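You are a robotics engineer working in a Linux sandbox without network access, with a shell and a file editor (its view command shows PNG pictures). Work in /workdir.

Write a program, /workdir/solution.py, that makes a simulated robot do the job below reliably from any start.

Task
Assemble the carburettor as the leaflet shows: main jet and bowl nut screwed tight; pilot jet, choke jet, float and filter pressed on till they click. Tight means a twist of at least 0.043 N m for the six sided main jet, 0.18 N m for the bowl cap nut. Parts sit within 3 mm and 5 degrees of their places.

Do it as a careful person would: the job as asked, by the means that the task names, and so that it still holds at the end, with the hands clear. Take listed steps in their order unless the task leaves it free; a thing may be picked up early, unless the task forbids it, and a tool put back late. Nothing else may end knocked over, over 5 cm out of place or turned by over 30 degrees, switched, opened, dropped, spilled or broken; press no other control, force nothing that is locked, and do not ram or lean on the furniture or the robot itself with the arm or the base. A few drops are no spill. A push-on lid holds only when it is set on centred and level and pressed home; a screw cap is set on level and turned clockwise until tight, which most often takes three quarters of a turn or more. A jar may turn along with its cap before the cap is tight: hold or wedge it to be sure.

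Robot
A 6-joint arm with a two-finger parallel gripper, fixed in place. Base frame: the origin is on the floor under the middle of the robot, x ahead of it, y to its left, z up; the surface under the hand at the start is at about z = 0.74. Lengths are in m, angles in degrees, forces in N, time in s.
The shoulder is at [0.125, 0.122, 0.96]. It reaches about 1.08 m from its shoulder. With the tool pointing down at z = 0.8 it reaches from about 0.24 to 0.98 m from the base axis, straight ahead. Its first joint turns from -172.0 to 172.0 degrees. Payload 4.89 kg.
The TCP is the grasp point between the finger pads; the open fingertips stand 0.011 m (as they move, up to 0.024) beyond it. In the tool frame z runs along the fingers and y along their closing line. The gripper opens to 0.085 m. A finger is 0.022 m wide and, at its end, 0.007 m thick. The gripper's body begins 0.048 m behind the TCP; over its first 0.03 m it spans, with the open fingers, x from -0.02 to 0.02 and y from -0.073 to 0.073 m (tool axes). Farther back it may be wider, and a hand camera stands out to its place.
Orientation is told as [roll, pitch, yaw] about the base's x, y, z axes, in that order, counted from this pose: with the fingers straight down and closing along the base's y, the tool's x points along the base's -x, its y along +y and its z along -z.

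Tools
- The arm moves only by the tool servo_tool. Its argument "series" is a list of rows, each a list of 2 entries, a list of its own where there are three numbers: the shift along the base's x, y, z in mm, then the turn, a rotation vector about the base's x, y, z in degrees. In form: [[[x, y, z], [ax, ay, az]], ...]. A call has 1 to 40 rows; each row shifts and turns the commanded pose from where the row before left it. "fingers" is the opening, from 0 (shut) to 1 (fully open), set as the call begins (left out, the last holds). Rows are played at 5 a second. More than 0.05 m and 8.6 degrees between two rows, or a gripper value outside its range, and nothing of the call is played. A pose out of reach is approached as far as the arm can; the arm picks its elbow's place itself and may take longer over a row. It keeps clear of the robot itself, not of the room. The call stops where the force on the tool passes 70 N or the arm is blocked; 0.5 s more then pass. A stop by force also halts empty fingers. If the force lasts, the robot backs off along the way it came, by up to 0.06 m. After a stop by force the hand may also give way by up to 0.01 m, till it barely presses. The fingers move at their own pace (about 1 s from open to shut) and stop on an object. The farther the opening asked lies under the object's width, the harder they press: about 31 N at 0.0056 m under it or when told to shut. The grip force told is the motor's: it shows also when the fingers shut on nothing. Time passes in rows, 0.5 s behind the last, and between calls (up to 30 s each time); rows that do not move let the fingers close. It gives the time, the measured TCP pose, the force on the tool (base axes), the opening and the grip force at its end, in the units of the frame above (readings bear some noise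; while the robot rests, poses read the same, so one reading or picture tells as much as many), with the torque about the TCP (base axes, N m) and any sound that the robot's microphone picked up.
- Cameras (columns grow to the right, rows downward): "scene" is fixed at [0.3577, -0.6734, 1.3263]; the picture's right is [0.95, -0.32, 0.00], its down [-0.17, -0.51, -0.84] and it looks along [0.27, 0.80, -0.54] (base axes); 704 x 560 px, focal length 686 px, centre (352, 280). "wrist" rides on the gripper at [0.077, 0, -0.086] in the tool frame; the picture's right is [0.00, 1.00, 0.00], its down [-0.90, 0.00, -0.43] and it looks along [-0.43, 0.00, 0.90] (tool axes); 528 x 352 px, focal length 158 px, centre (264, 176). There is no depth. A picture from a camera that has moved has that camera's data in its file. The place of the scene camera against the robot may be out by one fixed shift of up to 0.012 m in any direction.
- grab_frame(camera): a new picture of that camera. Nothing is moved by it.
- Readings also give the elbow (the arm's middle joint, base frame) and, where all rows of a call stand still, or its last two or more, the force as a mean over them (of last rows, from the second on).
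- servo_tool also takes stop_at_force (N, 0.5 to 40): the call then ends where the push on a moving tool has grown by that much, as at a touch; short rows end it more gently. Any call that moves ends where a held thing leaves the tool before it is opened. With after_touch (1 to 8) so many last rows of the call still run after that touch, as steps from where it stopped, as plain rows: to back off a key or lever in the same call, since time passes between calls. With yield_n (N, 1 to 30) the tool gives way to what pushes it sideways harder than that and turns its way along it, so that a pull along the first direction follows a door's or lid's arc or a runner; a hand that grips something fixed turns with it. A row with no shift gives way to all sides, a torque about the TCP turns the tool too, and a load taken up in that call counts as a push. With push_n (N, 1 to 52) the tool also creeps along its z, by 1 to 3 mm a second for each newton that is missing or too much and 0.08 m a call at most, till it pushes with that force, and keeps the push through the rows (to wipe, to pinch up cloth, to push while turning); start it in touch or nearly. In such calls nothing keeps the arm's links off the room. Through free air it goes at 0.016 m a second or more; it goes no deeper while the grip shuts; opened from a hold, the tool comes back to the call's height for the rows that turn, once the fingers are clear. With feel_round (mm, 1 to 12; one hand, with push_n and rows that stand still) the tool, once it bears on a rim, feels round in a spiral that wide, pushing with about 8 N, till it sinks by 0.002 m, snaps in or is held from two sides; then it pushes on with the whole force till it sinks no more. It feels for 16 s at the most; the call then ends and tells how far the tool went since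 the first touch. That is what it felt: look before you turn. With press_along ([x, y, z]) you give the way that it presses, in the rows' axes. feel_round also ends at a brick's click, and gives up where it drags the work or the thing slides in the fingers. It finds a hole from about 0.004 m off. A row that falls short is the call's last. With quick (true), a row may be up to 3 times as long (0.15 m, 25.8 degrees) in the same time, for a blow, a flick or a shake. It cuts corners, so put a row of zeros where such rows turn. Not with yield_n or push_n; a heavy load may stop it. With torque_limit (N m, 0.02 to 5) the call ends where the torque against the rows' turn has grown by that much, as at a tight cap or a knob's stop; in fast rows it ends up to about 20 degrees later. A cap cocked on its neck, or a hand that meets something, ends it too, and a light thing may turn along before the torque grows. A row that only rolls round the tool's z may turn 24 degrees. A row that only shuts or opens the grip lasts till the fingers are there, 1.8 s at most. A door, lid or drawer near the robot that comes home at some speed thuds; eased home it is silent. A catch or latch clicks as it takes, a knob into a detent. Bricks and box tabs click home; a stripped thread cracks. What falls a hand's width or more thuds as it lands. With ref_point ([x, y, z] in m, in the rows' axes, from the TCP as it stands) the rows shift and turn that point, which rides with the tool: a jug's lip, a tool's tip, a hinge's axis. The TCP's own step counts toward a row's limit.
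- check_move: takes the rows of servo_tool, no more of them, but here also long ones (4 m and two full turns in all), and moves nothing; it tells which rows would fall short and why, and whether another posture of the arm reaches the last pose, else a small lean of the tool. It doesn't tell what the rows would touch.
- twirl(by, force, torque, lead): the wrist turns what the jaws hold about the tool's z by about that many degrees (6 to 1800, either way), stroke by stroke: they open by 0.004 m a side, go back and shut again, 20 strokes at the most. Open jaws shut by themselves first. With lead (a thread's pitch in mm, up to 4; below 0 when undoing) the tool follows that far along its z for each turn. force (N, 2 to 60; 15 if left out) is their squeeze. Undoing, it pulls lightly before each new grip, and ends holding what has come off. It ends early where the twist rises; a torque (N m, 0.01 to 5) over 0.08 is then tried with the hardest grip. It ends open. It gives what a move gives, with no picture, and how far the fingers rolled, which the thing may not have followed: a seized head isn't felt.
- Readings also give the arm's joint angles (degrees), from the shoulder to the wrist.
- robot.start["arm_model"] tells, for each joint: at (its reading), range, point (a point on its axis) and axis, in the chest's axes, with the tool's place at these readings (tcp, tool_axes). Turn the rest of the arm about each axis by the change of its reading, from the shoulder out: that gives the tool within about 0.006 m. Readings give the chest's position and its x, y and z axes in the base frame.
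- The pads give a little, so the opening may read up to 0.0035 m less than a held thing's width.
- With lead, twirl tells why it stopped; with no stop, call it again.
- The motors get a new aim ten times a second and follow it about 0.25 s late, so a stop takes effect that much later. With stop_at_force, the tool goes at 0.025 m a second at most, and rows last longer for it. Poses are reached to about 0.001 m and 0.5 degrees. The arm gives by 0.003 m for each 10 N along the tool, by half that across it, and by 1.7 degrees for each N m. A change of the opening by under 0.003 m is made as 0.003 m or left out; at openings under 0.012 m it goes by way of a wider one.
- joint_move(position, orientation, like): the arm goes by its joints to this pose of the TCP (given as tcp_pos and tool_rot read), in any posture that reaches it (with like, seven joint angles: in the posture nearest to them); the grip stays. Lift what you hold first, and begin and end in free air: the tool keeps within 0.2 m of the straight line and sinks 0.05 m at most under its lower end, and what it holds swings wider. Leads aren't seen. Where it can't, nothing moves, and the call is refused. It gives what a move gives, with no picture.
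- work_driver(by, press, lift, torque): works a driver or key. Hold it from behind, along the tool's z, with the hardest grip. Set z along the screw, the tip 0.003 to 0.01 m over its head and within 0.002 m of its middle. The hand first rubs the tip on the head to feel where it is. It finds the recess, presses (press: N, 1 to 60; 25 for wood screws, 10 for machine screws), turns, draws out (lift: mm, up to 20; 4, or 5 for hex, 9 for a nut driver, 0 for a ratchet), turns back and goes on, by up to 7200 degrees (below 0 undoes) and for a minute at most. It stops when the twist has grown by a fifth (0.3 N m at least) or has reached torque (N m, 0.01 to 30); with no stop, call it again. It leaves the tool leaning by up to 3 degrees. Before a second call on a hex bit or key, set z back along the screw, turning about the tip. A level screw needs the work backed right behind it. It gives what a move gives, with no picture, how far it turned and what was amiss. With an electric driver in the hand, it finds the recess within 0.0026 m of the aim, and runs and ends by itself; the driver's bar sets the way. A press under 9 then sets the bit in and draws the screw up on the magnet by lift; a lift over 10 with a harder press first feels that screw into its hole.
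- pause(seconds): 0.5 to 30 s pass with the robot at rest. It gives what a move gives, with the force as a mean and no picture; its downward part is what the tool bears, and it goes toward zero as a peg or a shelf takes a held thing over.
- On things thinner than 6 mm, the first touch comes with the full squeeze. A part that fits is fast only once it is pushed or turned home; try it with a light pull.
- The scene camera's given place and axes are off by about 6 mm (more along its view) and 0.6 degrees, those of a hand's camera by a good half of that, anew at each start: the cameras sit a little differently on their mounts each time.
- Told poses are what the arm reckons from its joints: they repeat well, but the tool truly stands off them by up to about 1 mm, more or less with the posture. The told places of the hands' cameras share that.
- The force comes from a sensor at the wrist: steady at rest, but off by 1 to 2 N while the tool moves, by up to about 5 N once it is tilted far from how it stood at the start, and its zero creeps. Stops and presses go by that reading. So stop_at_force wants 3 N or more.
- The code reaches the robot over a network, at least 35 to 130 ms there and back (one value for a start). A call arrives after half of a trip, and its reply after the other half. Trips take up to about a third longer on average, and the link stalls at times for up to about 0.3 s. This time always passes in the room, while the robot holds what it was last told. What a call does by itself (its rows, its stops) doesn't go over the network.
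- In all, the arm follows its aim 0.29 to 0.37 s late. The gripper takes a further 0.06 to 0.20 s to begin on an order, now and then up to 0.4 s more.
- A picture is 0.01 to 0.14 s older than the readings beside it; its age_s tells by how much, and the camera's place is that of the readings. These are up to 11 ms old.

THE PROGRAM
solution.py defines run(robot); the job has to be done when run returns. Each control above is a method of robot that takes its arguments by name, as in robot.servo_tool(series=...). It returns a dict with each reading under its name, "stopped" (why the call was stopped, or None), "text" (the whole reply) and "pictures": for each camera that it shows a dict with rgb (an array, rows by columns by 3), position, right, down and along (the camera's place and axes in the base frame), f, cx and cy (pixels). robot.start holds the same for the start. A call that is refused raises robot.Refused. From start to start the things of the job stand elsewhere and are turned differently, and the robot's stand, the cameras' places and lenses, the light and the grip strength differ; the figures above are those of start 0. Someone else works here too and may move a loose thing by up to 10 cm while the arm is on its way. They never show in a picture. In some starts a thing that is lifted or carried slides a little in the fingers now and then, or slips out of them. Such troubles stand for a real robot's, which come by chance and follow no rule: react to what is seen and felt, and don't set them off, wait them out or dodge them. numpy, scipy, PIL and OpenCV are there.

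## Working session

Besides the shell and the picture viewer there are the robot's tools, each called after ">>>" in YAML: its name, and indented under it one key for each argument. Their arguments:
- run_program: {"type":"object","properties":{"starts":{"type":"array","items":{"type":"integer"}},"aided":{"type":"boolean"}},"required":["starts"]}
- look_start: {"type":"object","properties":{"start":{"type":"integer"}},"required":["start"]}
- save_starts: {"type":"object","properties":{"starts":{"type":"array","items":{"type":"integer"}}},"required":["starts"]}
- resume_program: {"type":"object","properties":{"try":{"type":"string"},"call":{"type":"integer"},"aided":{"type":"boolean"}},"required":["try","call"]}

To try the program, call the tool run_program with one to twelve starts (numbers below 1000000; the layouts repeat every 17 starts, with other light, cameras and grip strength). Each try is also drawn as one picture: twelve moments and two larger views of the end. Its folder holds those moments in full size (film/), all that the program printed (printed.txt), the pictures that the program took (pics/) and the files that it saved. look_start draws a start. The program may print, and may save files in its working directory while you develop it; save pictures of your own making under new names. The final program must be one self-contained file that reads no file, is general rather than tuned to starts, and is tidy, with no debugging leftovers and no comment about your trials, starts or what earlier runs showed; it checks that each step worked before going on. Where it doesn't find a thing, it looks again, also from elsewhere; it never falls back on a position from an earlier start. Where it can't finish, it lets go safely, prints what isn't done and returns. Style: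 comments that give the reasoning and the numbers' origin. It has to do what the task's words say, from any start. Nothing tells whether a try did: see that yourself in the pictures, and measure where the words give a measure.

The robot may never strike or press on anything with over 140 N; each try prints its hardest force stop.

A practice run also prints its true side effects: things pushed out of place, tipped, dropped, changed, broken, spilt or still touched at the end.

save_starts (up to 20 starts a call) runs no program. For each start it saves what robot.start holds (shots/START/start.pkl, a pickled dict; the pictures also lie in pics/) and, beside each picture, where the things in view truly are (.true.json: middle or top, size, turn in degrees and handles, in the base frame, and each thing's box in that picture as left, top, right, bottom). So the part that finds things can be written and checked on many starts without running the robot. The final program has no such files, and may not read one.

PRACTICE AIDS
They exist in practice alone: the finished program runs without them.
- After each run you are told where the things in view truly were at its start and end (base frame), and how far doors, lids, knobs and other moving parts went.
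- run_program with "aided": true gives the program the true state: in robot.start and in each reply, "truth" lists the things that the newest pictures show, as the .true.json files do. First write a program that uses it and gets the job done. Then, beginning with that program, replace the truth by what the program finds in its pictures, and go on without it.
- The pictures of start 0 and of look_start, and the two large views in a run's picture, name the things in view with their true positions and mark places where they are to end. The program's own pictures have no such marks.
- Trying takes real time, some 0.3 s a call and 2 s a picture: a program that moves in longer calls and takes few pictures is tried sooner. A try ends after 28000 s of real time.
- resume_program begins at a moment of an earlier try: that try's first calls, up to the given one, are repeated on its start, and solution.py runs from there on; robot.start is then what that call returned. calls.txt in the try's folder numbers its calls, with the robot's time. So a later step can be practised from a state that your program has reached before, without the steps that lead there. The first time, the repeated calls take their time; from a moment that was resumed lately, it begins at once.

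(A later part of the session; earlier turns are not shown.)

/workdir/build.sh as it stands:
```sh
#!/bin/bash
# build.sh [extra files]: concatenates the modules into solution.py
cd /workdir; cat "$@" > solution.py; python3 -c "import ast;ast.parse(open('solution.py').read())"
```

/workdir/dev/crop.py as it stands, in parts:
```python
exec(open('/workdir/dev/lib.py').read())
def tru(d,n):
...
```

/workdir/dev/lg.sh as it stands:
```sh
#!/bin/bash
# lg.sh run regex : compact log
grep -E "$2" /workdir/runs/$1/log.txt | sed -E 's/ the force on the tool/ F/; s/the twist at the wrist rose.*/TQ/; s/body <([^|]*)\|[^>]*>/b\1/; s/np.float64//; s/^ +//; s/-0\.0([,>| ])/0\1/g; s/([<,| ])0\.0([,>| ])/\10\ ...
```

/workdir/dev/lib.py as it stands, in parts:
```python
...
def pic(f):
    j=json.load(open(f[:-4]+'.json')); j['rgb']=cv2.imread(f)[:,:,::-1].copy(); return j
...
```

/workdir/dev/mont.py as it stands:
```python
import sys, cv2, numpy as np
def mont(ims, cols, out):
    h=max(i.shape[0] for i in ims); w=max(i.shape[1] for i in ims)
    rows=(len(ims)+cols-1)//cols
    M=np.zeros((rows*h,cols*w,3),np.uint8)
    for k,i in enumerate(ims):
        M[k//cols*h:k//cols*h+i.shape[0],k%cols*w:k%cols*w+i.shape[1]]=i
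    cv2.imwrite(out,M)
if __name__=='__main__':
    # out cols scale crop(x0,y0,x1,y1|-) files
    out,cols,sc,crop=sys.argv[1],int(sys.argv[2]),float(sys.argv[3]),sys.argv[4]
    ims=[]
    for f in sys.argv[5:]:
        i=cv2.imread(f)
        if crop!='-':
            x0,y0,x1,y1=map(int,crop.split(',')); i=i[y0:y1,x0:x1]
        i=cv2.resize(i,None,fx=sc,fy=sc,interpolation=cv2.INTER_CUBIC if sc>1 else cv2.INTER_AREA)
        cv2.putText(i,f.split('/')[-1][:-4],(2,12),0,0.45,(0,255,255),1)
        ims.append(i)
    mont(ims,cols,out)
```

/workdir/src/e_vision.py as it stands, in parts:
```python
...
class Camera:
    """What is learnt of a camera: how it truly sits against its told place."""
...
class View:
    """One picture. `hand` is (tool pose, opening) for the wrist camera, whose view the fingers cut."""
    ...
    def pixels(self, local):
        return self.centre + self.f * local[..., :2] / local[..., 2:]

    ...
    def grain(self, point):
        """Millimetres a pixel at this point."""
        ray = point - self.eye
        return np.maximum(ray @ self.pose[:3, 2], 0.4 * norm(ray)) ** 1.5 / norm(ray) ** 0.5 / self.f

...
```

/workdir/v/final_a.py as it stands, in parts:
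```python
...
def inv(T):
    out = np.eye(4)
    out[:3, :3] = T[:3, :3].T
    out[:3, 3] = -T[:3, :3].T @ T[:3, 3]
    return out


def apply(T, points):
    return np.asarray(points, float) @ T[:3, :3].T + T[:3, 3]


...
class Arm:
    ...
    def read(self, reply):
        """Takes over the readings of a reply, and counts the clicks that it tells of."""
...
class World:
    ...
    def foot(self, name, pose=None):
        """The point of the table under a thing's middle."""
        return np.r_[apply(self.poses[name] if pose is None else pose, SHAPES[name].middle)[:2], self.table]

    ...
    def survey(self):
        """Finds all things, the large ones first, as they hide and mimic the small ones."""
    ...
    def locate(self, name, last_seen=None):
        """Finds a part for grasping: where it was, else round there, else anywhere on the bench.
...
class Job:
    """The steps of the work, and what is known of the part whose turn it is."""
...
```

```bash
cd /workdir && cat src/e_vision.py; cat src/b_models.py; cat dev/lib.py | head -60; cat src/j_dev.py
```

```text
# ---------------------------------------------------------------------------
# Pictures.
# ---------------------------------------------------------------------------

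def ramp(x, a, b):
    """0 at a, 1 at b, and even between them."""
    return np.clip((x - a) / (b - a), 0, 1)


def colour_maps(rgb):
    """For each colour name, how much each pixel looks like it (0 to 1).

    Hues are taken as ratios, so that shadows don't count. Grey, black and white are
    told from the blue bench by its own colour nearby, which lamps wash out in places.
    Each ramp spans the gap between one material's colour and the next, in dim to glaring light.
    """
    r, g, b = cv2.GaussianBlur(rgb.astype(np.float32), (0, 0), 0.6).transpose(2, 0, 1)
    total = r + g + b + 20
    warm, green = (r - b) / total, (g - (r + b) / 2) / total
    bench = ramp(warm, -0.055, -0.085) * ramp(np.abs(green), 0.05, 0.035) * ramp(total, 80, 140)
    # Grey metal in the shade is bluish too, but half as much as the bench, by ratio and by difference.
    if (bench > 0.5).any():
        bench *= np.maximum(*(ramp(x / np.median(x[bench > 0.5]), 0.5, 0.7) for x in (warm, r - b)))

    def on_bench(values):
        """Their mean over the bench round each pixel."""
        sums = np.dstack([values * bench, bench])
        small = cv2.resize(sums, None, fx=0.25, fy=0.25, interpolation=cv2.INTER_AREA)
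        small = cv2.GaussianBlur(small, (0, 0), 2.5) + 0.02 * small.mean((0, 1)) + 1e-6
        return cv2.resize(small[..., 0] / small[..., 1], rgb.shape[1::-1])

    other = ramp(warm / np.minimum(on_bench(warm), -0.07), 0.75, 0.45)
    light = total / on_bench(total)
    hue = np.degrees(np.arctan2(green + 0.003, warm + 0.04))
    plain = ramp(np.hypot(warm + 0.02, 1.5 * green), 0.11, 0.07)
    yellow = ramp(warm, -0.01, 0.06) * ramp(hue, 2, 7) * ramp(hue, 65, 45)
    brown = ramp(warm, 0.0, 0.06) * ramp(hue, -17, -12) * ramp(hue, 7, 2)
    glare = ramp(np.minimum(r, b), 215, 245)
    # Under a lamp the red channel clips first, which turns orange into pale yellow.
    clipped = ramp(r, 215, 240) * ramp(warm, 0.0, 0.06) * ramp(hue, -20, -14) * ramp(hue, 30, 22)
    # Polished steel mirrors what it lies on, so it often shows only as a streak darker or lighter than that.
    streak = ramp(np.abs(np.log(total / (3.1 * cv2.medianBlur((total / 3.1).astype(np.uint8), 15)))), 0.06, 0.2)
    return {'bench': 1 - other,
            'red': ramp(warm, 0.02, 0.1) * ramp(hue, -11, -16),
            'pink': ramp((r - g) / total, -0.025, 0.025),   # a red speck, blurred into the bench
            'orange': np.maximum(ramp(warm, 0.03, 0.13) * ramp(hue, -20, -14) * ramp(hue, 8, 3)
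                                 * ramp(light, 0.7, 1.0), clipped),
            'wood': brown * ramp(light, 1.4, 1.1),
            'pine': np.maximum(ramp(warm, 0.05, 0.12) * ramp(hue, -6, -1) * ramp(light, 0.8, 1.1),
                               ramp(r, 215, 240) * ramp(warm, -0.02, 0.02) * ramp(hue, -6, -1)),
            'brass': np.maximum(yellow, 0.7 * glare),
            'cream': np.maximum(yellow * ramp(light, 0.5, 0.9), glare),
            'green': ramp(green, 0.03, 0.08) * ramp(hue, 45, 65),
            'grey': other * plain * ramp(light, 0.25, 0.45),
            'steel': np.maximum(other * plain * ramp(cv2.GaussianBlur(other, (0, 0), 6), 0.95, 0.8),
                                streak * np.maximum(1 - other, plain)),
            'white': other * plain * ramp(light, 0.8, 1.1),
            'black': np.maximum(other * plain * ramp(light, 1.0, 0.7), ramp(light, 0.45, 0.3))}


def fill(canvas, pixels, value):
    """Paints the convex hull of these pixels."""
    hull = cv2.convexHull(np.round(np.clip(pixels, -1e4, 1e4) * 16).astype(np.int32))
    cv2.fillConvexPoly(canvas, hull, value, shift=4)


class Camera:
    """What is learnt of a camera: how it truly sits against its told place."""

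    def __init__(self):
        self.correction = np.eye(4)


class View:
    """One picture. `hand` is (tool pose, opening) for the wrist camera, whose view the fingers cut."""

    def __init__(self, picture, camera, hand=None):
        self.camera, self.hand = camera, hand
        self.told = shift(*np.array(picture['position']) * 1000)
        axes = np.column_stack([picture['right'], picture['down'], picture['along']])
        self.told[:3, :3] = Rotation.from_matrix(axes).as_matrix()
        self.f, self.centre = picture['f'], np.array([picture['cx'], picture['cy']]) - 0.5
        self.rgb = np.asarray(picture['rgb'])
        self.size = np.array(self.rgb.shape[1::-1])
        self.colours = {name: (m * 255).astype(np.uint8) for name, m in colour_maps(self.rgb).items()}
        self.open = np.ones(self.rgb.shape[:2], np.uint8)
        if hand:
            tool, opening = hand
            for limits in hand_boxes(opening)[:8]:
                corners = apply(inv(self.pose) @ tool, box(*limits[:6]))
                corners[:, 2] = np.maximum(corners[:, 2], 5)
                fill(self.open, self.pixels(corners), 0)

    @property
    def pose(self):
        return self.told @ self.camera.correction

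    @property
    def eye(self):
        return self.pose[:3, 3]

    def pixels(self, local):
        return self.centre + self.f * local[..., :2] / local[..., 2:]

    def lookup(self, image, points):
        """The image's values where the points show; 0 outside the picture and behind the fingers."""
        local = apply(inv(self.pose), points)
        uv = self.pixels(local).round()
        inside = (local[:, 2] > 20) & (uv >= 0).all(1) & (uv < self.size).all(1)
        u, v = (uv * inside[:, None]).astype(int).T
        return image[v, u] * inside * self.open[v, u]

    def grain(self, point):
        """Millimetres a pixel at this point."""
        ray = point - self.eye
        return np.maximum(ray @ self.pose[:3, 2], 0.4 * norm(ray)) ** 1.5 / norm(ray) ** 0.5 / self.f

    def sees(self, point):
        return bool(self.lookup(self.open, point[None])[0])


def hidden(points, eye, others):
    """Which points are hidden from the eye by one of the other things, [(shape, pose), ...]."""
    out = np.zeros(len(points), bool)
    middle = points.mean(0)
    reach = norm(points - middle).max()
    for shape, pose in others:
        centre = apply(pose, shape.middle)
        along = np.clip((centre - middle) @ (eye - middle) / norm(eye - middle) ** 2, 0, 1)
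        if norm(middle + along * (eye - middle) - centre) < reach + shape.radius:
            out |= shape.hides(apply(inv(pose), points), apply(inv(pose), eye))
    return out


def unclaimed(view, colour, others, on_boards=True):
    """The pixels where none of the other things could be taken for this colour, or hides it."""
    clear, tops = np.ones((2, *view.open.shape), np.uint8)
    for shape, pose in others:
        local = apply(inv(view.pose) @ pose, shape.corners)
        local[:, 2] = np.maximum(local[:, 2], 5)
        pixels = view.pixels(local)
        for (own, corners), span in zip(shape.solids, shape.spans):
            # A part still shows where it lies on the red plate or a board. Their shaded sides look grey.
            if own != colour and own in ('red', 'wood') and np.ptp(corners, axis=0)[:2].min() > 30:
                if colour in ('steel', 'grey', 'black'):
                    fill(tops, pixels[span], 0)
                    fill(tops, pixels[span][corners[:, 2] == corners[:, 2].max()], int(on_boards))
            elif own != 'wood' or colour not in ('red', 'orange'):
                fill(clear, pixels[span], 0)
    return cv2.erode(clear * tops, np.ones((5, 5)))


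class Patch:
    """The piece of a picture round a thing, redrawn as if the camera looked straight at it."""

    HALF = 30   # pixels; the thing's radius takes 22 of them

    def __init__(self, view, shape, pose, slide=0.0, others=()):
        self.shape, self.eye = shape, view.eye
        self.middle = apply(pose, shape.middle)
        ahead = (self.middle - self.eye) / norm(self.middle - self.eye)
        right = np.cross(view.pose[:3, 1], ahead)
        right /= norm(right)
        self.axes = np.column_stack([right, np.cross(ahead, right), ahead])
        scale = (shape.radius + 1) / 22
        self.f = norm(self.middle - self.eye) / scale
        self.slide = int(slide / scale)
        half = self.HALF + self.slide
        grid = np.dstack([*np.mgrid[-half:half + 1, -half:half + 1][::-1], np.full((2 * half + 1,) * 2, self.f)])
        rays = grid @ self.axes.T
        local = rays @ view.pose[:3, :3]
        local[..., 2] = np.maximum(local[..., 2], 1e-3)
        uv = view.pixels(local).astype(np.float32)
        self.open = cv2.remap(view.open, uv, None, cv2.INTER_NEAREST).astype(np.float32)
        # Only what stands higher than the thing can hide it.
        top = apply(pose, shape.corners)[:, 2].max()
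        taller = [(s, p) for s, p in others if apply(p, s.corners)[:, 2].max() > top + 1]
        if taller and top < self.eye[2] - 20:
            few = cv2.resize(rays, (24, 24)).reshape(-1, 3)
            points = self.eye + few * (top - self.eye[2]) / np.minimum(few[:, 2:], -0.05 * self.f)
            shown = ~hidden(points, self.eye, taller).reshape(24, 24)
            self.open *= cv2.resize(shown.astype(np.float32), self.open.shape) > 0.8
        self.colours = sorted({colour for colour, _ in shape.solids})
        self.maps = [(cv2.remap(view.colours[c], uv, None, cv2.INTER_LINEAR) / np.float32(255) - 0.5) * self.open
                     for c in self.colours]
        # The rim that has to be of another colour lies just outside the picture's blur.
        blur = view.grain(self.middle) / scale
        self.inner, self.outer = (cv2.getStructuringElement(cv2.MORPH_ELLIPSE, (2 * int(r) + 1,) * 2)
                                  for r in (min(0.7 * blur + 0.5, 4), min(max(2 * blur + 1.5, 3), 7)))

    def match(self, pose):
        """Slides the thing's outline over the patch.

        Returns the best fit (1 = right colours inside and none of them round it), the share
        of the thing that shows, and the pose moved to there.
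        """
        labels = np.zeros((2 * self.HALF + 1,) * 2, np.uint8)
        T = inv(pose)
        eye = apply(T, self.eye)
        local = (apply(pose, self.shape.corners) - self.eye) @ self.axes
        uv = self.HALF + self.f * local[:, :2] / np.maximum(local[:, 2:], 1)
        for k in self.shape.back_to_front(eye):
            fill(labels, uv[self.shape.spans[k]], 1 + self.colours.index(self.shape.solids[k][0]))
        body = (labels > 0).astype(np.uint8)
        outside = 1 - cv2.dilate(body, self.inner)
        score, weights = 0.0, 0.0
        for k, colour_map in enumerate(self.maps):
            inside = (labels == k + 1).astype(np.uint8)
            rim = cv2.dilate(inside, self.outer) * outside
            weight = np.sqrt(inside.sum())
            if weight:
                mask = inside / inside.sum() - rim / rim.sum() if rim.any() else 2 * inside / inside.sum()
                score = score + weight * cv2.matchTemplate(colour_map, mask.astype(np.float32), cv2.TM_CCORR)
                weights += weight
        if not weights:
            return 0.0, 0.0, pose
        v, u = np.unravel_index(score.argmax(), score.shape)
        around = cv2.dilate(body, self.outer)
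        shown = (self.open[v:v + len(body), u:u + len(body)] * around).sum() / around.sum()
        ray = self.axes @ (u - self.slide, v - self.slide, self.f)
        moved = self.eye + ray * (self.middle[2] - self.eye[2]) / min(ray[2], -1e-3) - self.middle
        return score[v, u] / weights / max(shown, 0.5), shown, shift(*moved * (self.slide > 0)) @ pose


def find_edges(rgb, pixels, normals, density, reach):
    """For each pixel: how far along its normal the picture's edge lies, and a weight for that.

    The whole outline is first slid, by up to `reach` pixels, to where it meets the most edges;
    each pixel then takes the edge nearest to there, which keeps it off neighbouring edges.
    """
    image = cv2.GaussianBlur(rgb.astype(np.float32), (0, 0), 0.5)
    steps = np.arange(-reach - 3, reach + 3.01, 0.5)
    profile = 0
    for sideways in (-0.7, 0, 0.7):
        start = pixels + sideways * normals[:, ::-1] * (1, -1)
        at = (start[:, None] + steps[:, None] * normals[:, None]).astype(np.float32)
        profile = profile + cv2.remap(image, at, None, cv2.INTER_CUBIC, borderMode=cv2.BORDER_REPLICATE) / 3
    slope = norm(profile[:, 2:] - profile[:, :-2])
    a, b, c = slope[:, :-2], slope[:, 1:-1], slope[:, 2:]
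    steps, each = steps[2:-2], np.arange(len(pixels))
    slides = np.mgrid[-reach:reach + 0.1:0.5, -reach:reach + 0.1:0.5].reshape(2, -1).T
    slides = slides[norm(slides) <= reach]
    met = np.sqrt(b)[each, np.round(2 * (slides @ normals.T - steps[0])).astype(int)] @ density
    common = normals @ slides[(met * (1 - 0.05 * (norm(slides) / max(reach, 1)) ** 2)).argmax()]
    width = 0.8 + 0.15 * reach
    merit = (b >= a) * (b > c) * np.sqrt(b) * np.exp(-0.5 * ((steps - common[:, None]) / width) ** 2)
    best = each, merit.argmax(1)
    a, b, c = a[best], b[best], c[best]
    offset = steps[best[1]] + np.clip(0.25 * (a - c) / np.minimum(a - 2 * b + c, -1e-6), -0.5, 0.5)
    return offset, density * ramp(b, 4, 20) * (merit[best] > 0.1) / (1 + ((offset - common) / (width - 0.45)) ** 2)


def edge_errors(view, camera_pose, shape, pose, reach, others):
    """Edge points of the thing, the picture's offsets from them (px), their weights and gradients."""
    eye = camera_pose[:3, 3]
    index = shape.seen_edges(apply(inv(pose), eye))
    points = apply(pose, shape.points[index])
    keep = view.lookup(cv2.erode(view.open, np.ones((5, 5)), borderValue=0), points) > 0
    if keep.any():
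        keep[keep] = ~hidden(points[keep], eye, others)
    if keep.sum() < 6:
        return None
    index, points = index[keep], points[keep]
    local = apply(inv(camera_pose), points)
    uv = view.pixels(local)
    run = view.pixels(local + 0.1 * shape.tangents[index] @ (inv(camera_pose) @ pose)[:3, :3].T) - uv
    normals = run[:, ::-1] * (1, -1) / np.maximum(norm(run), 1e-6)[:, None]
    # Samples that crowd into one pixel tell no more than one does.
    density = np.minimum(norm(run) * 10 * shape.spacing, 1)
    offset, weight = find_edges(view.rgb, uv, normals, density, reach)
    gradient = np.c_[normals, -(normals * local[:, :2]).sum(1) / local[:, 2]] * view.f / local[:, 2:]
    return points, local, offset, weight, gradient, density


def likeness(views, shape, pose, others=()):
    """How well the pictures show the thing at this pose, from 0 to 1: by its colours, and by
    the share of its edges that are where they should be. Near and whole views count most.
    None where no view shows it."""
    total = weights = 0.0
    for view in views:
        found = edge_errors(view, view.pose, shape, pose, 0, others)
        if found is not None:
            colours, shown, _ = Patch(view, shape, pose, others=others).match(pose)
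< truncated lines 286-291 >
... < s.radius + 60]
                trust = 0.4 + 0.6 * view.lookup(unclaimed(view, 'steel', near), found[0]).mean()
                score, weight = score * trust, weight * trust ** 2
            total += weight * score
            weights += weight
    return total / weights if weights > 0 else None


def refine(views, shape, pose, freedom, reaches=(2, 1, 0, 0), others=(), calibrate=False):
    """Moves the thing till its edges lie on those of the pictures (Gauss-Newton).

    `freedom` tells how far it may be off along and about the base's axes, in mm and degrees, and
    `reaches` how many pixels away each round looks for the edges. Each view may be off by 0.3 mm, as
    the arm's told poses are. With `calibrate`, the place of the views' camera on its mount is fitted
    too: that is told to be off by some 4 mm and 0.4 degrees.
    """
    spread = np.r_[freedom, np.repeat([4.0, 0.5], 3) if calibrate else np.zeros(6),
                   np.tile(np.repeat([0.3, 0.05], 3), len(views))]
    stiffness = 1 / np.maximum(spread, 1e-4) ** 2
    moved = np.zeros(len(spread))
    for reach in reaches:
        A, b = np.diag(stiffness), -stiffness * moved
        middle = apply(pose, shape.middle)
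        for k, view in enumerate(views):
            own = slice(12 + 6 * k, 18 + 6 * k)
            camera_pose = view.pose @ twist(moved[own])
            found = edge_errors(view, camera_pose, shape, pose, reach, others)
            if found is None:
                continue
            points, local, offset, weight, gradient, _ = found
            push = gradient @ camera_pose[:3, :3].T
            J = np.zeros((len(points), len(spread)))
            J[:, :6] = np.c_[push, np.radians(np.cross(points - middle, push))]
            J[:, 6:12] = J[:, own] = -np.c_[gradient, np.radians(np.cross(local, gradient))]
            weight = weight / 0.5 ** 2   # an edge is placed to half a pixel
            A += J.T @ (J * weight[:, None])
            b += J.T @ (offset * weight)
        step = np.linalg.solve(A, b)
        moved += step
        pose = shift(*middle + step[:3]) @ turn(*step[3:6]) @ shift(*-middle) @ pose
        if calibrate:
            views[0].camera.correction = views[0].camera.correction @ twist(step[6:12])
    return pose


# ---------------------------------------------------------------------------
# The things. Sizes are measured from camera pictures, to about 0.2 mm.
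# A part's z runs along its axis as assembled, from its lower end up.
# ---------------------------------------------------------------------------

TABLE = 740.0  # as told; measured anew from the body


def along_y(corners, z):
    return apply(shift(z=z) @ turn(x=-90), corners)


def along_x(corners, y, z):
    return apply(shift(y=y, z=z) @ turn(y=90), corners)


def body_solids():
    """Origin on the table under the tower; x points to the forks and the leaflet."""
    solids = [('red', box(-49.7, 49.7, -64.8, 64.8, 0, 6)),             # foot plate
              ('grey', rod(24, 6, 12, sides=32)),                       # collar
              ('grey', rod(19, 12, 50, sides=32)),                      # post
              ('grey', slab(outline(33.1, 29.1, 6), 75, 80)),           # flange, which bears the gasket
              ('grey', slab(outline(29.6, 25.6, 3.1), 80, 84)),         # deck, which centres it
              ('grey', box(-22, 22, -20, 20, 60, 75)),                  # neck
              ('grey', box(19.2, 33.2, -57.5, -20, 68, 73)),            # inlet arm
              ('brass', rod(2.55, 73, 85.5, 26.1, -50.5)),              # spigot for the filter
              ('grey', along_y(rod(24.1, 33, 54.3, sides=40), 51.8)),   # barrel, in four lengths
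              ('grey', along_y(lathe([(17.4, 27), (24.1, 33)], sides=40), 51.8)),
              ('grey', along_y(rod(20, -30, 30, sides=40), 51.8)),
              ('grey', along_y(rod(17.4, -51.6, -30, sides=40), 51.8)),
              ('brass', along_x(rod(7, -39.3, -34.6), 0, 44)),          # knob, its spring and its boss
              ('black', along_x(rod(3.5, -34.6, -26), 0, 44)),
              ('grey', along_x(rod(4.7, -26, -10), 0, 44))]
    solids += [('steel', rod(5.5, 6, 10, x, y, 6)) for x in (-39.2, 39.2) for y in (-54.1, 54.1)]   # bolts
    # Choke socket, pilot socket, tower and needle seat, each with its dark bore.
    for colour, x, y, r, bore, top in (('grey', -21, -13, 6, 3.4, 93), ('grey', -21, 13, 5.25, 2.55, 92.7),
                                       ('grey', 0, 0, 7, 4.8, 118), ('brass', 16, 0, 5, 2.85, 92)):
        solids += [(colour, rod(r, 84, top, x, y)), ('black', rod(bore, top - 1, top + 0.1, x, y))]
    # The two forks that take the float's pin.
    for y in (-17, 17):
        solids += [('grey', box(x0, x1, y - 1.9, y + 1.9, z0, z1)) for x0, x1, z0, z1 in
                   ((20.5, 28.5, 84, 98.9), (20.5, 22.65, 98.9, 104.4), (26.35, 28.5, 98.9, 104.4))]
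    return solids


def float_solids():
    """Two black lobes, joined by a brass plate to the steel hinge pin."""
    solids = []
    for side in (-1, 1):
        middle = (side * 15.85, -5.35)
        solids.append(('black', np.vstack([slab(outline(6.45, 15.15, 2, 3) + middle, 1.2, 17.4),
                                           slab(outline(5.25, 13.95, 1, 3) + middle, 0, 18.6)])))
    return solids + [('steel', along_x(rod(1.5, -20, 20, sides=16), 17.6, 12.2)),
                     ('brass', box(-12.3, 12.3, 4.7, 17.6, 11.7, 12.7))]


def circle(r):
    return rod(r, 0, 1)[:24, :2]


# Name, spacing of the samples along its edges (about a pixel of a close picture), solids.
SHAPES = {name: Shape(solids, spacing) for name, spacing, solids in (
    ('body', 1.5, body_solids()),
    ('choke jet', 0.8, [('steel', lathe([(2.1, 0), (2.6, 0.5), (2.6, 8.2)])), ('green', rod(4.9, 8.2, 19))]),
    ('pilot jet', 0.8, [('brass', lathe([(1.35, 0), (1.85, 0.5), (1.85, 8)])), ('brass', rod(3.9, 8, 19))]),
    ('needle', 0.8, [('pink', lathe([(1, 0), (2.2, 3)])), ('steel', lathe([(2.5, 3), (2.5, 15.1), (2.1, 15.5)]))]),
    ('tube', 0.8, [('brass', rod(3.4, 0, 26)), ('brass', rod(5.5, 26, 32)), ('brass', rod(2.6, 31, 32.1))]),
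    ('main jet', 0.8, [('brass', lathe([(2.1, 0), (2.5, 0.4), (2.5, 4.7)])),
                       ('brass', apply(turn(z=30), rod(5.15, 4.7, 12.6, sides=6)))]),
    ('float', 1.0, float_solids()),
    ('gasket', 1.5, [('orange', c) for c in ring(outline(30.1, 34, 7), outline(26.1, 30, 3), 0, 1.5)]),
    ('bowl', 1.5, [('grey', c) for c in ring(outline(29.1, 33.2, 6.2, 3), outline(26.3, 30.4, 3.4, 3), 0, 28.5)]
     + [('grey', slab(outline(29.1, 33.2, 6.2, 3), 28.5, 31)), ('black', rod(7.2, 30, 31.1)),
        ('black', slab(outline(26.4, 30.5, 3.4, 3), 28.4, 29)), ('black', rod(7.2, 28.2, 28.4))]),
    ('washer', 1.0, [('red', c) for c in ring(circle(12.1), circle(7.35), 0, 2)]),
    ('nut', 1.0, [('brass', apply(turn(z=30), lathe([(12.7, 0), (12.7, 21.1), (11.3, 23)], sides=6))),
                  ('brass', rod(7.1, -0.1, 1))]),
    ('filter', 1.0, [('black', rod(6.3, 0, 15.2)), ('white', rod(3, 42, 52)),
                     ('cream', lathe([(9, 15.2), (11, 17.2), (11, 40), (9, 42)]))]),
    ('jet block', 4.0, [('wood', box(-70, 70, -50, 50, 0, 10)), ('wood', box(43, 47, 9, 41, 10, 17))]),
    ('ribbed board', 3.0, [('wood', box(-45, 45, -20, 20, 0, 6)), ('wood', box(-45, 45, -16, -8, 6, 14)),
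                           ('wood', box(-45, 45, 8, 16, 6, 14))]),
    ('peg block', 3.0, [('wood', box(-25, 25, -25, 25, 0, 10)), ('wood', rod(2.5, 10, 17))]),
    ('fuse block', 4.0, [('pine', box(-65, 65, -55, 55, 0, 16)), ('pine', box(-48, 48, -38, 38, 16, 24))]),
    ('leaflet', 8.0, [('white', np.array([(x, y, z) for x, z in ((0, 0), (193, 0), (193, 265))
                                          for y in (-210, 210)], float))]),
)}
SHAPES['other leaflet'] = SHAPES['leaflet']   # the fuses have one too
import glob,json,pickle,sys,time
for f in sorted(glob.glob('/workdir/src/[a-i]_*.py')): exec(compile(open(f).read(),f,'exec'))
np.set_printoptions(linewidth=200,precision=2,suppress=True)
sys.path.insert(0,'/workdir/dev')
from mont import mont
def pic(f):
    j=json.load(open(f[:-4]+'.json')); j['rgb']=cv2.imread(f)[:,:,::-1].copy(); return j
class FakeRobot:
    def __init__(s,i): s.start=pickle.load(open(f'/workdir/shots/{i}/start.pkl','rb'))
def truth(i):
    th={}
    for c in ('scene','wrist'):
        th.update({t['name']:t for t in json.load(open(f'/workdir/shots/{i}/pics/000_{c}.true.json'))['things']})
    return th
def overlay(v,items,S=4,pad=10,size=None,whole=False):
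    U=[]
    for sh,T in items:
        idx=sh.seen_edges(apply(inv(T),v.eye)); q=apply(inv(v.pose)@T,sh.points[idx]); U.append(v.pixels(q[q[:,2]>20]))
    uv=np.vstack(U)
    if len(uv)==0: return np.zeros((10,10,3),np.uint8)
    lo=np.clip(uv.min(0)-pad,0,None).astype(int); hi=np.minimum(uv.max(0)+pad,v.size).astype(int)
    if whole: lo=np.zeros(2,int); hi=v.size
    if (hi-lo).min()<2: return np.zeros((10,10,3),np.uint8)
    if size: S=size/max(hi-lo)
    im=cv2.resize(v.rgb[lo[1]:hi[1],lo[0]:hi[0],::-1],None,fx=S,fy=S,interpolation=cv2.INTER_CUBIC)
    for p in (uv-lo+0.5)*S-0.5:
        if np.abs(p).max()<1e4: cv2.circle(im,tuple(int(x) for x in np.round(p)),0,(0,255,0),-1)
    return im
PAL={'red':(0,0,255),'orange':(0,140,255),'wood':(30,70,110),'brass':(0,255,255),'green':(0,255,0),'grey':(150,150,150),'black':(120,0,120),'bench':(120,60,0)}
def classes(v):
    M=np.dstack([v.colours[k] for k in PAL]); im=np.array(list(PAL.values()),np.uint8)[M.argmax(2)]; im[M.max(2)<110]=0
    im[v.open==0]//=3
    return im
NAMES={'float needle':'needle','emulsion tube':'tube','bowl gasket':'gasket','drilled float bowl':'bowl','fibre washer':'washer','six sided main jet':'main jet','twin float':'float','bowl cap nut':'nut','fuel filter':'filter','carburettor leaflet':'leaflet','slotted block':'fuse block'}
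def survey(i):
    d=pickle.load(open(glob.glob(f'/workdir/runs/02[678]_start{i}/survey.pkl')[0],'rb'))
    cam,sc=Camera(),Camera(); V={}
    for tag,p,h in d['log']: V.setdefault(tag,[]).append(View(p,sc if tag=='scene' else cam,h))
    th=truth(i)
    for tr in d.get('truth',[]):
        for t in (tr['things'] if isinstance(tr,dict) else tr or []): th[t['name']]=t
    return V,d['B'],{NAMES.get(k,k):t for k,t in th.items()}
def calibrated(i):
    V,B,th=survey(i); B,c=pickle.load(open('/workdir/dev/cal.pkl','rb'))[i]; V['cal'][0].camera.correction=c
    return V,B,th
def tpose(th,n):
    t=th[n]; c=np.array(t['centre'])*1000
    return shift(c[0],c[1],t['foot_top_z'][0]*1000)@turn(z=t['yaw'])
def log(*a): pass
def looks(run):
    """the looks of a run: list of dicts with .view added"""
    f=open(glob.glob(f'/workdir/runs/{run}/looks.pkl')[0],'rb'); L=[None]
    while True:
        try: L.append(pickle.load(f))
        except EOFError: break
    return L
def view_of(d,corr=None):
    p=dict(d['pic']); p['rgb']=cv2.imdecode(p['rgb'],cv2.IMREAD_COLOR); c=Camera(); c.correction=d['corr'] if corr is None else corr
    return View(p,c,d['hand'])
def oth(d,*w): return [(SHAPES[n],T) for n,T in d['poses'].items() if n not in w]


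DEV = {}  # DEV
TRUE_NAMES = {'needle': 'float needle', 'tube': 'emulsion tube', 'gasket': 'bowl gasket', 'bowl': 'drilled float bowl', 'washer': 'fibre washer', 'main jet': 'six sided main jet', 'float': 'twin float', 'nut': 'bowl cap nut', 'filter': 'fuel filter'}  # DEV
def _show(a):  # DEV
    if isinstance(a, np.ndarray) and a.shape == (4, 4): return '<%s|%s>' % (_show(a[:3, 3]), _show(rotvec(a)))  # DEV
    if isinstance(a, np.ndarray): return ','.join('%.1f' % x for x in a.ravel())  # DEV
    if isinstance(a, (float, np.floating)): return '%.2f' % a  # DEV
    if isinstance(a, str) and a.startswith('stopped in'): return a.split(':')[1][:22]  # DEV
    return str(a)  # DEV
def log(*a):  # DEV
    if 'job' in DEV: open('log.txt', 'a').write('%4.0f p%d ' % (DEV['job'].arm.reply['time'], DEV.get('pics', 0)) + ' '.join(map(_show, a)) + '\n')  # DEV
def _told(self, name, pose=None):  # DEV
    pose = self.poses[name] if pose is None else pose  # DEV
    tr = DEV.get('truth') or []  # DEV
    for t in tr['things'] if isinstance(tr, dict) else tr:  # DEV
        if t['name'] == TRUE_NAMES.get(name, name): return 'TRUE ' + _show(np.array(t['centre']) * 1000 - apply(pose, SHAPES[name].middle)) + ' tilt %s' % t['tilt']  # DEV
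    return ''  # DEV
World.told = _told  # DEV
def _look(self):  # DEV
    import pickle  # DEV
    r = self.arm.robot.grab_frame(camera='wrist'); DEV['truth'] = r.get('truth'); DEV['pics'] = DEV.get('pics', 0) + 1  # DEV
    job = DEV['job']; p = dict(r['pictures']['wrist']); p['rgb'] = cv2.imencode('.png', np.asarray(p['rgb']))[1]  # DEV
    pickle.dump(dict(time=self.arm.reply['time'], pic=p, hand=(self.arm.pose, self.arm.width), held=job.held, poses=self.poses, fitted=self.fitted, corr=self.camera.correction, bench=self.bench, origins=self.origins, truth=r.get('truth')), open('looks.pkl', 'ab'))  # DEV
    return View(r['pictures']['wrist'], self.camera, (self.arm.pose, self.arm.width))  # DEV
World.look = _look  # DEV
_run = run  # DEV
def run(robot):  # DEV
    if robot.start['time'] < 1: return _run(robot)  # DEV
    import pickle  # DEV
    name = open('/workdir/dev/resume.txt').read().split()[0]  # DEV
    robot.start['arm_model'] = pickle.load(open('/workdir/shots/%d/start.pkl' % (int(name.split('start')[1]) % 17), 'rb'))['arm_model']  # DEV
    f, L = open('/workdir/runs/%s/looks.pkl' % name, 'rb'), []  # DEV
    try:  # DEV
        while True: L.append(pickle.load(f))  # DEV
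    except EOFError: pass  # DEV
    if 'time' not in L[0]:  # DEV
        for d, t in zip(L, [float(l.split()[1]) for l in open('/workdir/runs/%s/calls.txt' % name) if 'grab_frame' in l]): d['time'] = t  # DEV
    d = ([d for d in L if d['time'] <= robot.start['time'] + 0.5] or L[:1])[-1]  # DEV
    def survey(w):  # DEV
        w.poses, w.fitted, w.camera.correction, w.bench, w.table = d['poses'], d['fitted'], d['corr'], d['bench'], d['bench'][0]  # DEV
        w.arm.opening = w.arm.width  # DEV
        w.first_views = [View(dict(x['pic'], rgb=cv2.imdecode(x['pic']['rgb'], 1)), w.camera, x['hand']) for x in L[:15]]; w.origins = d.get('origins', {})  # DEV
        if 'experiment' in globals(): experiment(DEV['job'])  # DEV
    World.survey = survey  # DEV
    def assemble(job):  # DEV
        job.world.survey()  # DEV
        for n in PARTS:  # DEV
            if n not in job.world.fitted and not job.fit(n): return  # DEV
    Job.assemble = assemble  # DEV
    _run(robot)  # DEV
def say(job, *a):  # DEV
    r = job.arm.reply; print(' '.join(map(_show, a)), 'w%.1f g%.0f F%s' % (job.arm.width, r['grasp_force'], _show(job.arm.force)), _show(r['stopped'] or ''), r.get('heard') or '')  # DEV
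def true_of(job, name):  # DEV
    job.world.look(); tr = DEV.get('truth') or []  # DEV
    return next((t for t in (tr['things'] if isinstance(tr, dict) else tr) if t['name'] == TRUE_NAMES.get(name, name)), None)  # DEV
```

```bash
cd /workdir && cat > dev/t63.py <<'E'
exec(open('/workdir/dev/lib.py').read())
run=sys.argv[1]; P=np.array([float(x) for x in sys.argv[2].split(',')])
ims=[]
for f in sorted(glob.glob(f'/workdir/runs/{run}/pics/*_wrist.png')):
    v=View(pic(f),Camera())
    q=apply(inv(v.pose),P[None])
    if q[0,2]<20: continue
    u=v.pixels(q)[0]
    if (u<15).any() or (u>v.size-15).any(): continue
    g=v.grain(P)
    if g>1.75: continue
    r=int(30/g); lo=np.clip(u-r,0,None).astype(int); hi=np.minimum(u+r,v.size).astype(int)
    im=cv2.resize(v.rgb[lo[1]:hi[1],lo[0]:hi[0],::-1],(200,200),interpolation=cv2.INTER_CUBIC)
    cv2.putText(im,f.split('/')[-1][:3]+' %.1f'%g,(2,12),0,0.45,(0,255,255),1); ims.append(im)
print(len(ims))
while len(ims)%7: ims.append(np.zeros((200,200,3),np.uint8))
cv2.imwrite('/workdir/v/n.png',np.vstack([np.hstack(ims[i:i+7]) for i in range(0,len(ims),7)])[:1200])
E
python3 dev/t63.py 061_start1010 803,-142,748; sed -n 280,295p src/e_vision.py; dev/lg.sh 057_start160 'needle|see|rival' 160 | head -30;  dev/lg.sh 056_start143 'needle|see|rival' 160 | head -40
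```

```text
73
    None where no view shows it."""
    total = weights = 0.0
    for view in views:
        found = edge_errors(view, view.pose, shape, pose, 0, others)
        if found is not None:
            colours, shown, _ = Patch(view, shape, pose, others=others).match(pose)
            weight = max(shown - 0.3, 0) / view.grain(apply(pose, shape.middle)) ** 2
            # Edges alone fit any clutter, and colours alone any blot: so both count about alike.
            score = 0.55 * colours + 0.45 * found[3].sum() / found[5].sum()
            # Down on the bench, any dark corner of another thing would pass for the needle.
            if shape is SHAPES['needle'] and pose[2, 3] < TABLE + 60:
                near = [(s, p) for s, p in others if norm(apply(p, s.middle) - pose[:3, 3]) < s.radius + 60]
                trust = 0.4 + 0.6 * view.lookup(unclaimed(view, 'steel', near), found[0]).mean()
                score, weight = score * trust, weight * trust ** 2
            total += weight * score
            weights += weight
50 p15 survey {'body': [750.0, -90.0], 'leaflet': [986.0, -10.0], 'other leaflet': [991.0, -768.0], 'fuse block': [729.0, -539.0], 'jet block': [721.0, 96.0], '
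84 p17   see choke jet [0.68, 0.42, 0.32, 0.25]
139 p22   see pilot jet [0.72, 0.49, 0.33, 0.28]
139 p22   rival [0.49, 0.44]
209 p27   see needle [0.48, 0.32, 0.18, 0.12]
209 p27 plan needle <52.9,-52.1,0|0,0,1.0> ((1.8), 2) TRUE 0.4,-0.5,0.9 tilt 0
229 p28 last look needle None 
238 p28 grip needle 4.80 24.70
245 p30 hover needle b0.4,0,0.1 TRUE 0.2,0,0.3 tilt 1
253 p30 offer needle 0.00 0 <-0.4,-0.4,4.1|-0.2,-0.1,0.3> 0.6,0.6,-0.3 None
266 p30 feel needle -0.13  F
267 p30 done needle
274 p32   see tube [0.67, 0.2, 0.08, 0.08]
329 p37   see main jet [0.69, 0.52, 0.52, 0.48]
372 p41   see main jet [0.66, 0.56, 0.53, 0.53]
534 p46   see float [0.5, 0.31, 0.29, 0.26]
581 p51   see gasket [0.67, 0.4, 0.21, 0.21]
641 p58   see bowl [0.67, 0.37, 0.36, 0.26]
698 p65   see washer [0.77, 0.39]
743 p72   see nut [0.79, 0.78, 0.67, 0.56]
905 p77   see filter [0.59, 0.37, 0.24, 0.05]
978 p81   see filter [0.66, 0.38, 0.25, 0.25]
50 p15 survey {'body': [751.0, -90.0], 'leaflet': [984.0, -14.0], 'other leaflet': [991.0, -774.0], 'fuse block': [731.0, -537.0], 'jet block': [723.0, 95.0], '
78 p17   see choke jet [0.58, 0.42, 0.34, 0.19]
137 p22   see pilot jet [0.67, 0.5, 0.32, 0.25]
137 p22   rival [0.5, 0.49]
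204 p27   see needle [0.4, 0.39, 0.27, 0.25]
234 p31   see needle [0.37, 0.09, 0.07, 0.06]
256 p35   see needle [0.34, 0.07, 0.05, 0.04]
299 p45   see needle [0.35, 0.27, 0.27, 0.13]
350 p55   see needle [0.31, 0.27, 0.13, 0.07]
398 p65   see needle [0.26, 0.21, 0.15, 0.1]
398 p65 TROUBLE needle it was not found on the bench
446 p75   see needle [0.36, 0.36, 0.22, 0.1]
446 p75 plan needle <53.6,-52.8,0|0,0.0,-0.2> ((1.8), 0) TRUE -1.4,0.5,-0.5 tilt 0
465 p76 last look needle None 
474 p76 grip needle 4.80 32.40
482 p78 hover needle b0.3,0.1,-0.1 TRUE -0.9,0.2,-0.6 tilt 1
486 p78 offer needle 0.00 0 <0.3,0.3,4.7|0.1,0.2,0.1> 0.3,0.4,2.1 None
500 p78 feel needle 0.27  F
502 p78 done needle
509 p80   see tube [0.59, 0.32, 0.13, 0.13]
562 p85   see main jet [0.64, 0.54, 0.52, 0.44]
608 p89   see main jet [0.61, 0.57, 0.56, 0.54]
777 p94   see float [0.49, 0.32, 0.27, 0.15]
833 p99   see gasket [0.7, 0.32, 0.2, 0.19]
901 p106   see bowl [0.7, 0.37, 0.24, 0.22]
951 p113   see washer [0.7, 0.37]
997 p120   see nut [0.73, 0.7, 0.68, 0.55]
1162 p125   see filter [0.66, 0.37, 0.23, 0.03]
1240 p129   see filter [0.65, 0.37, 0.25, 0.24]
```

View /workdir/v/n.png

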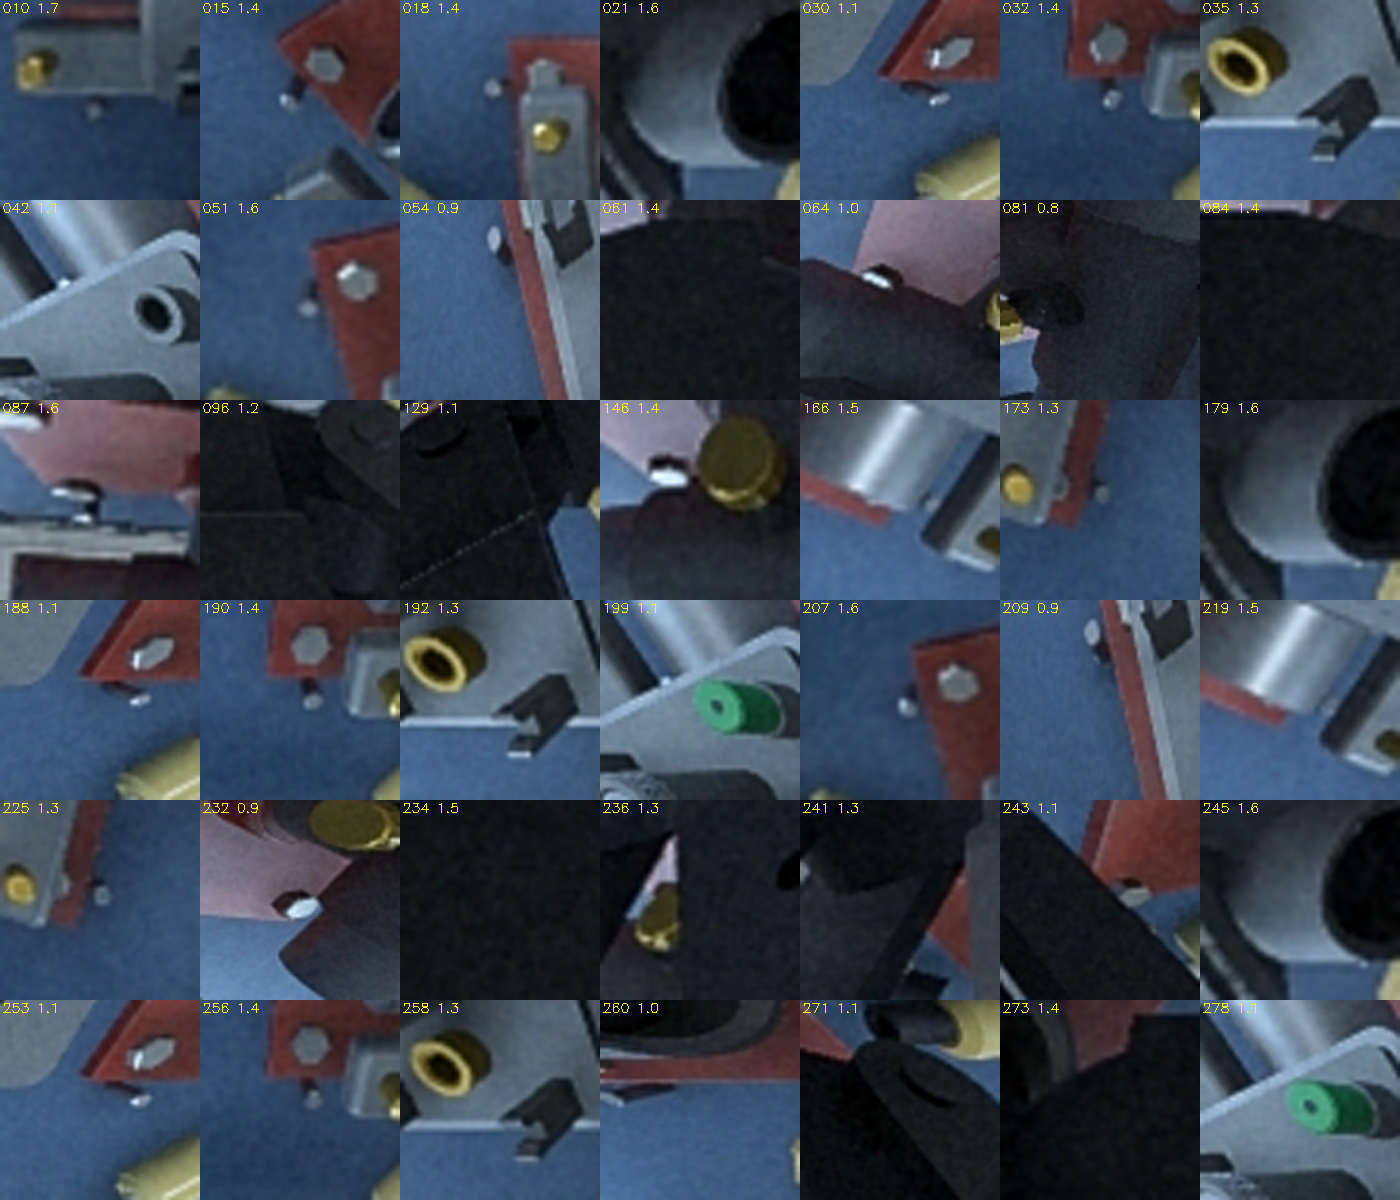

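```bash
cd /workdir && cat > dev/upto.py <<'E'


def _assemble(job):  # DEV
    job.world.survey()  # DEV
    log('survey', {n: job.world.foot(n)[:2].round().tolist() for n in job.world.poses}, job.world.leads.get('needle'))  # DEV
    for k in range(2):  # DEV
        try:  # DEV
            job.world.locate('needle'); log('FOUND', job.world.foot('needle'), job.world.told('needle')); print('found', job.arm.reply['time'], job.world.foot('needle'), job.world.told('needle')); return  # DEV
        except Lost:  # DEV
            print('lost')  # DEV
Job.assemble = _assemble  # DEV
E
./build.sh src/[a-j]_*.py dev/upto.py
```

```text
(no output)
```

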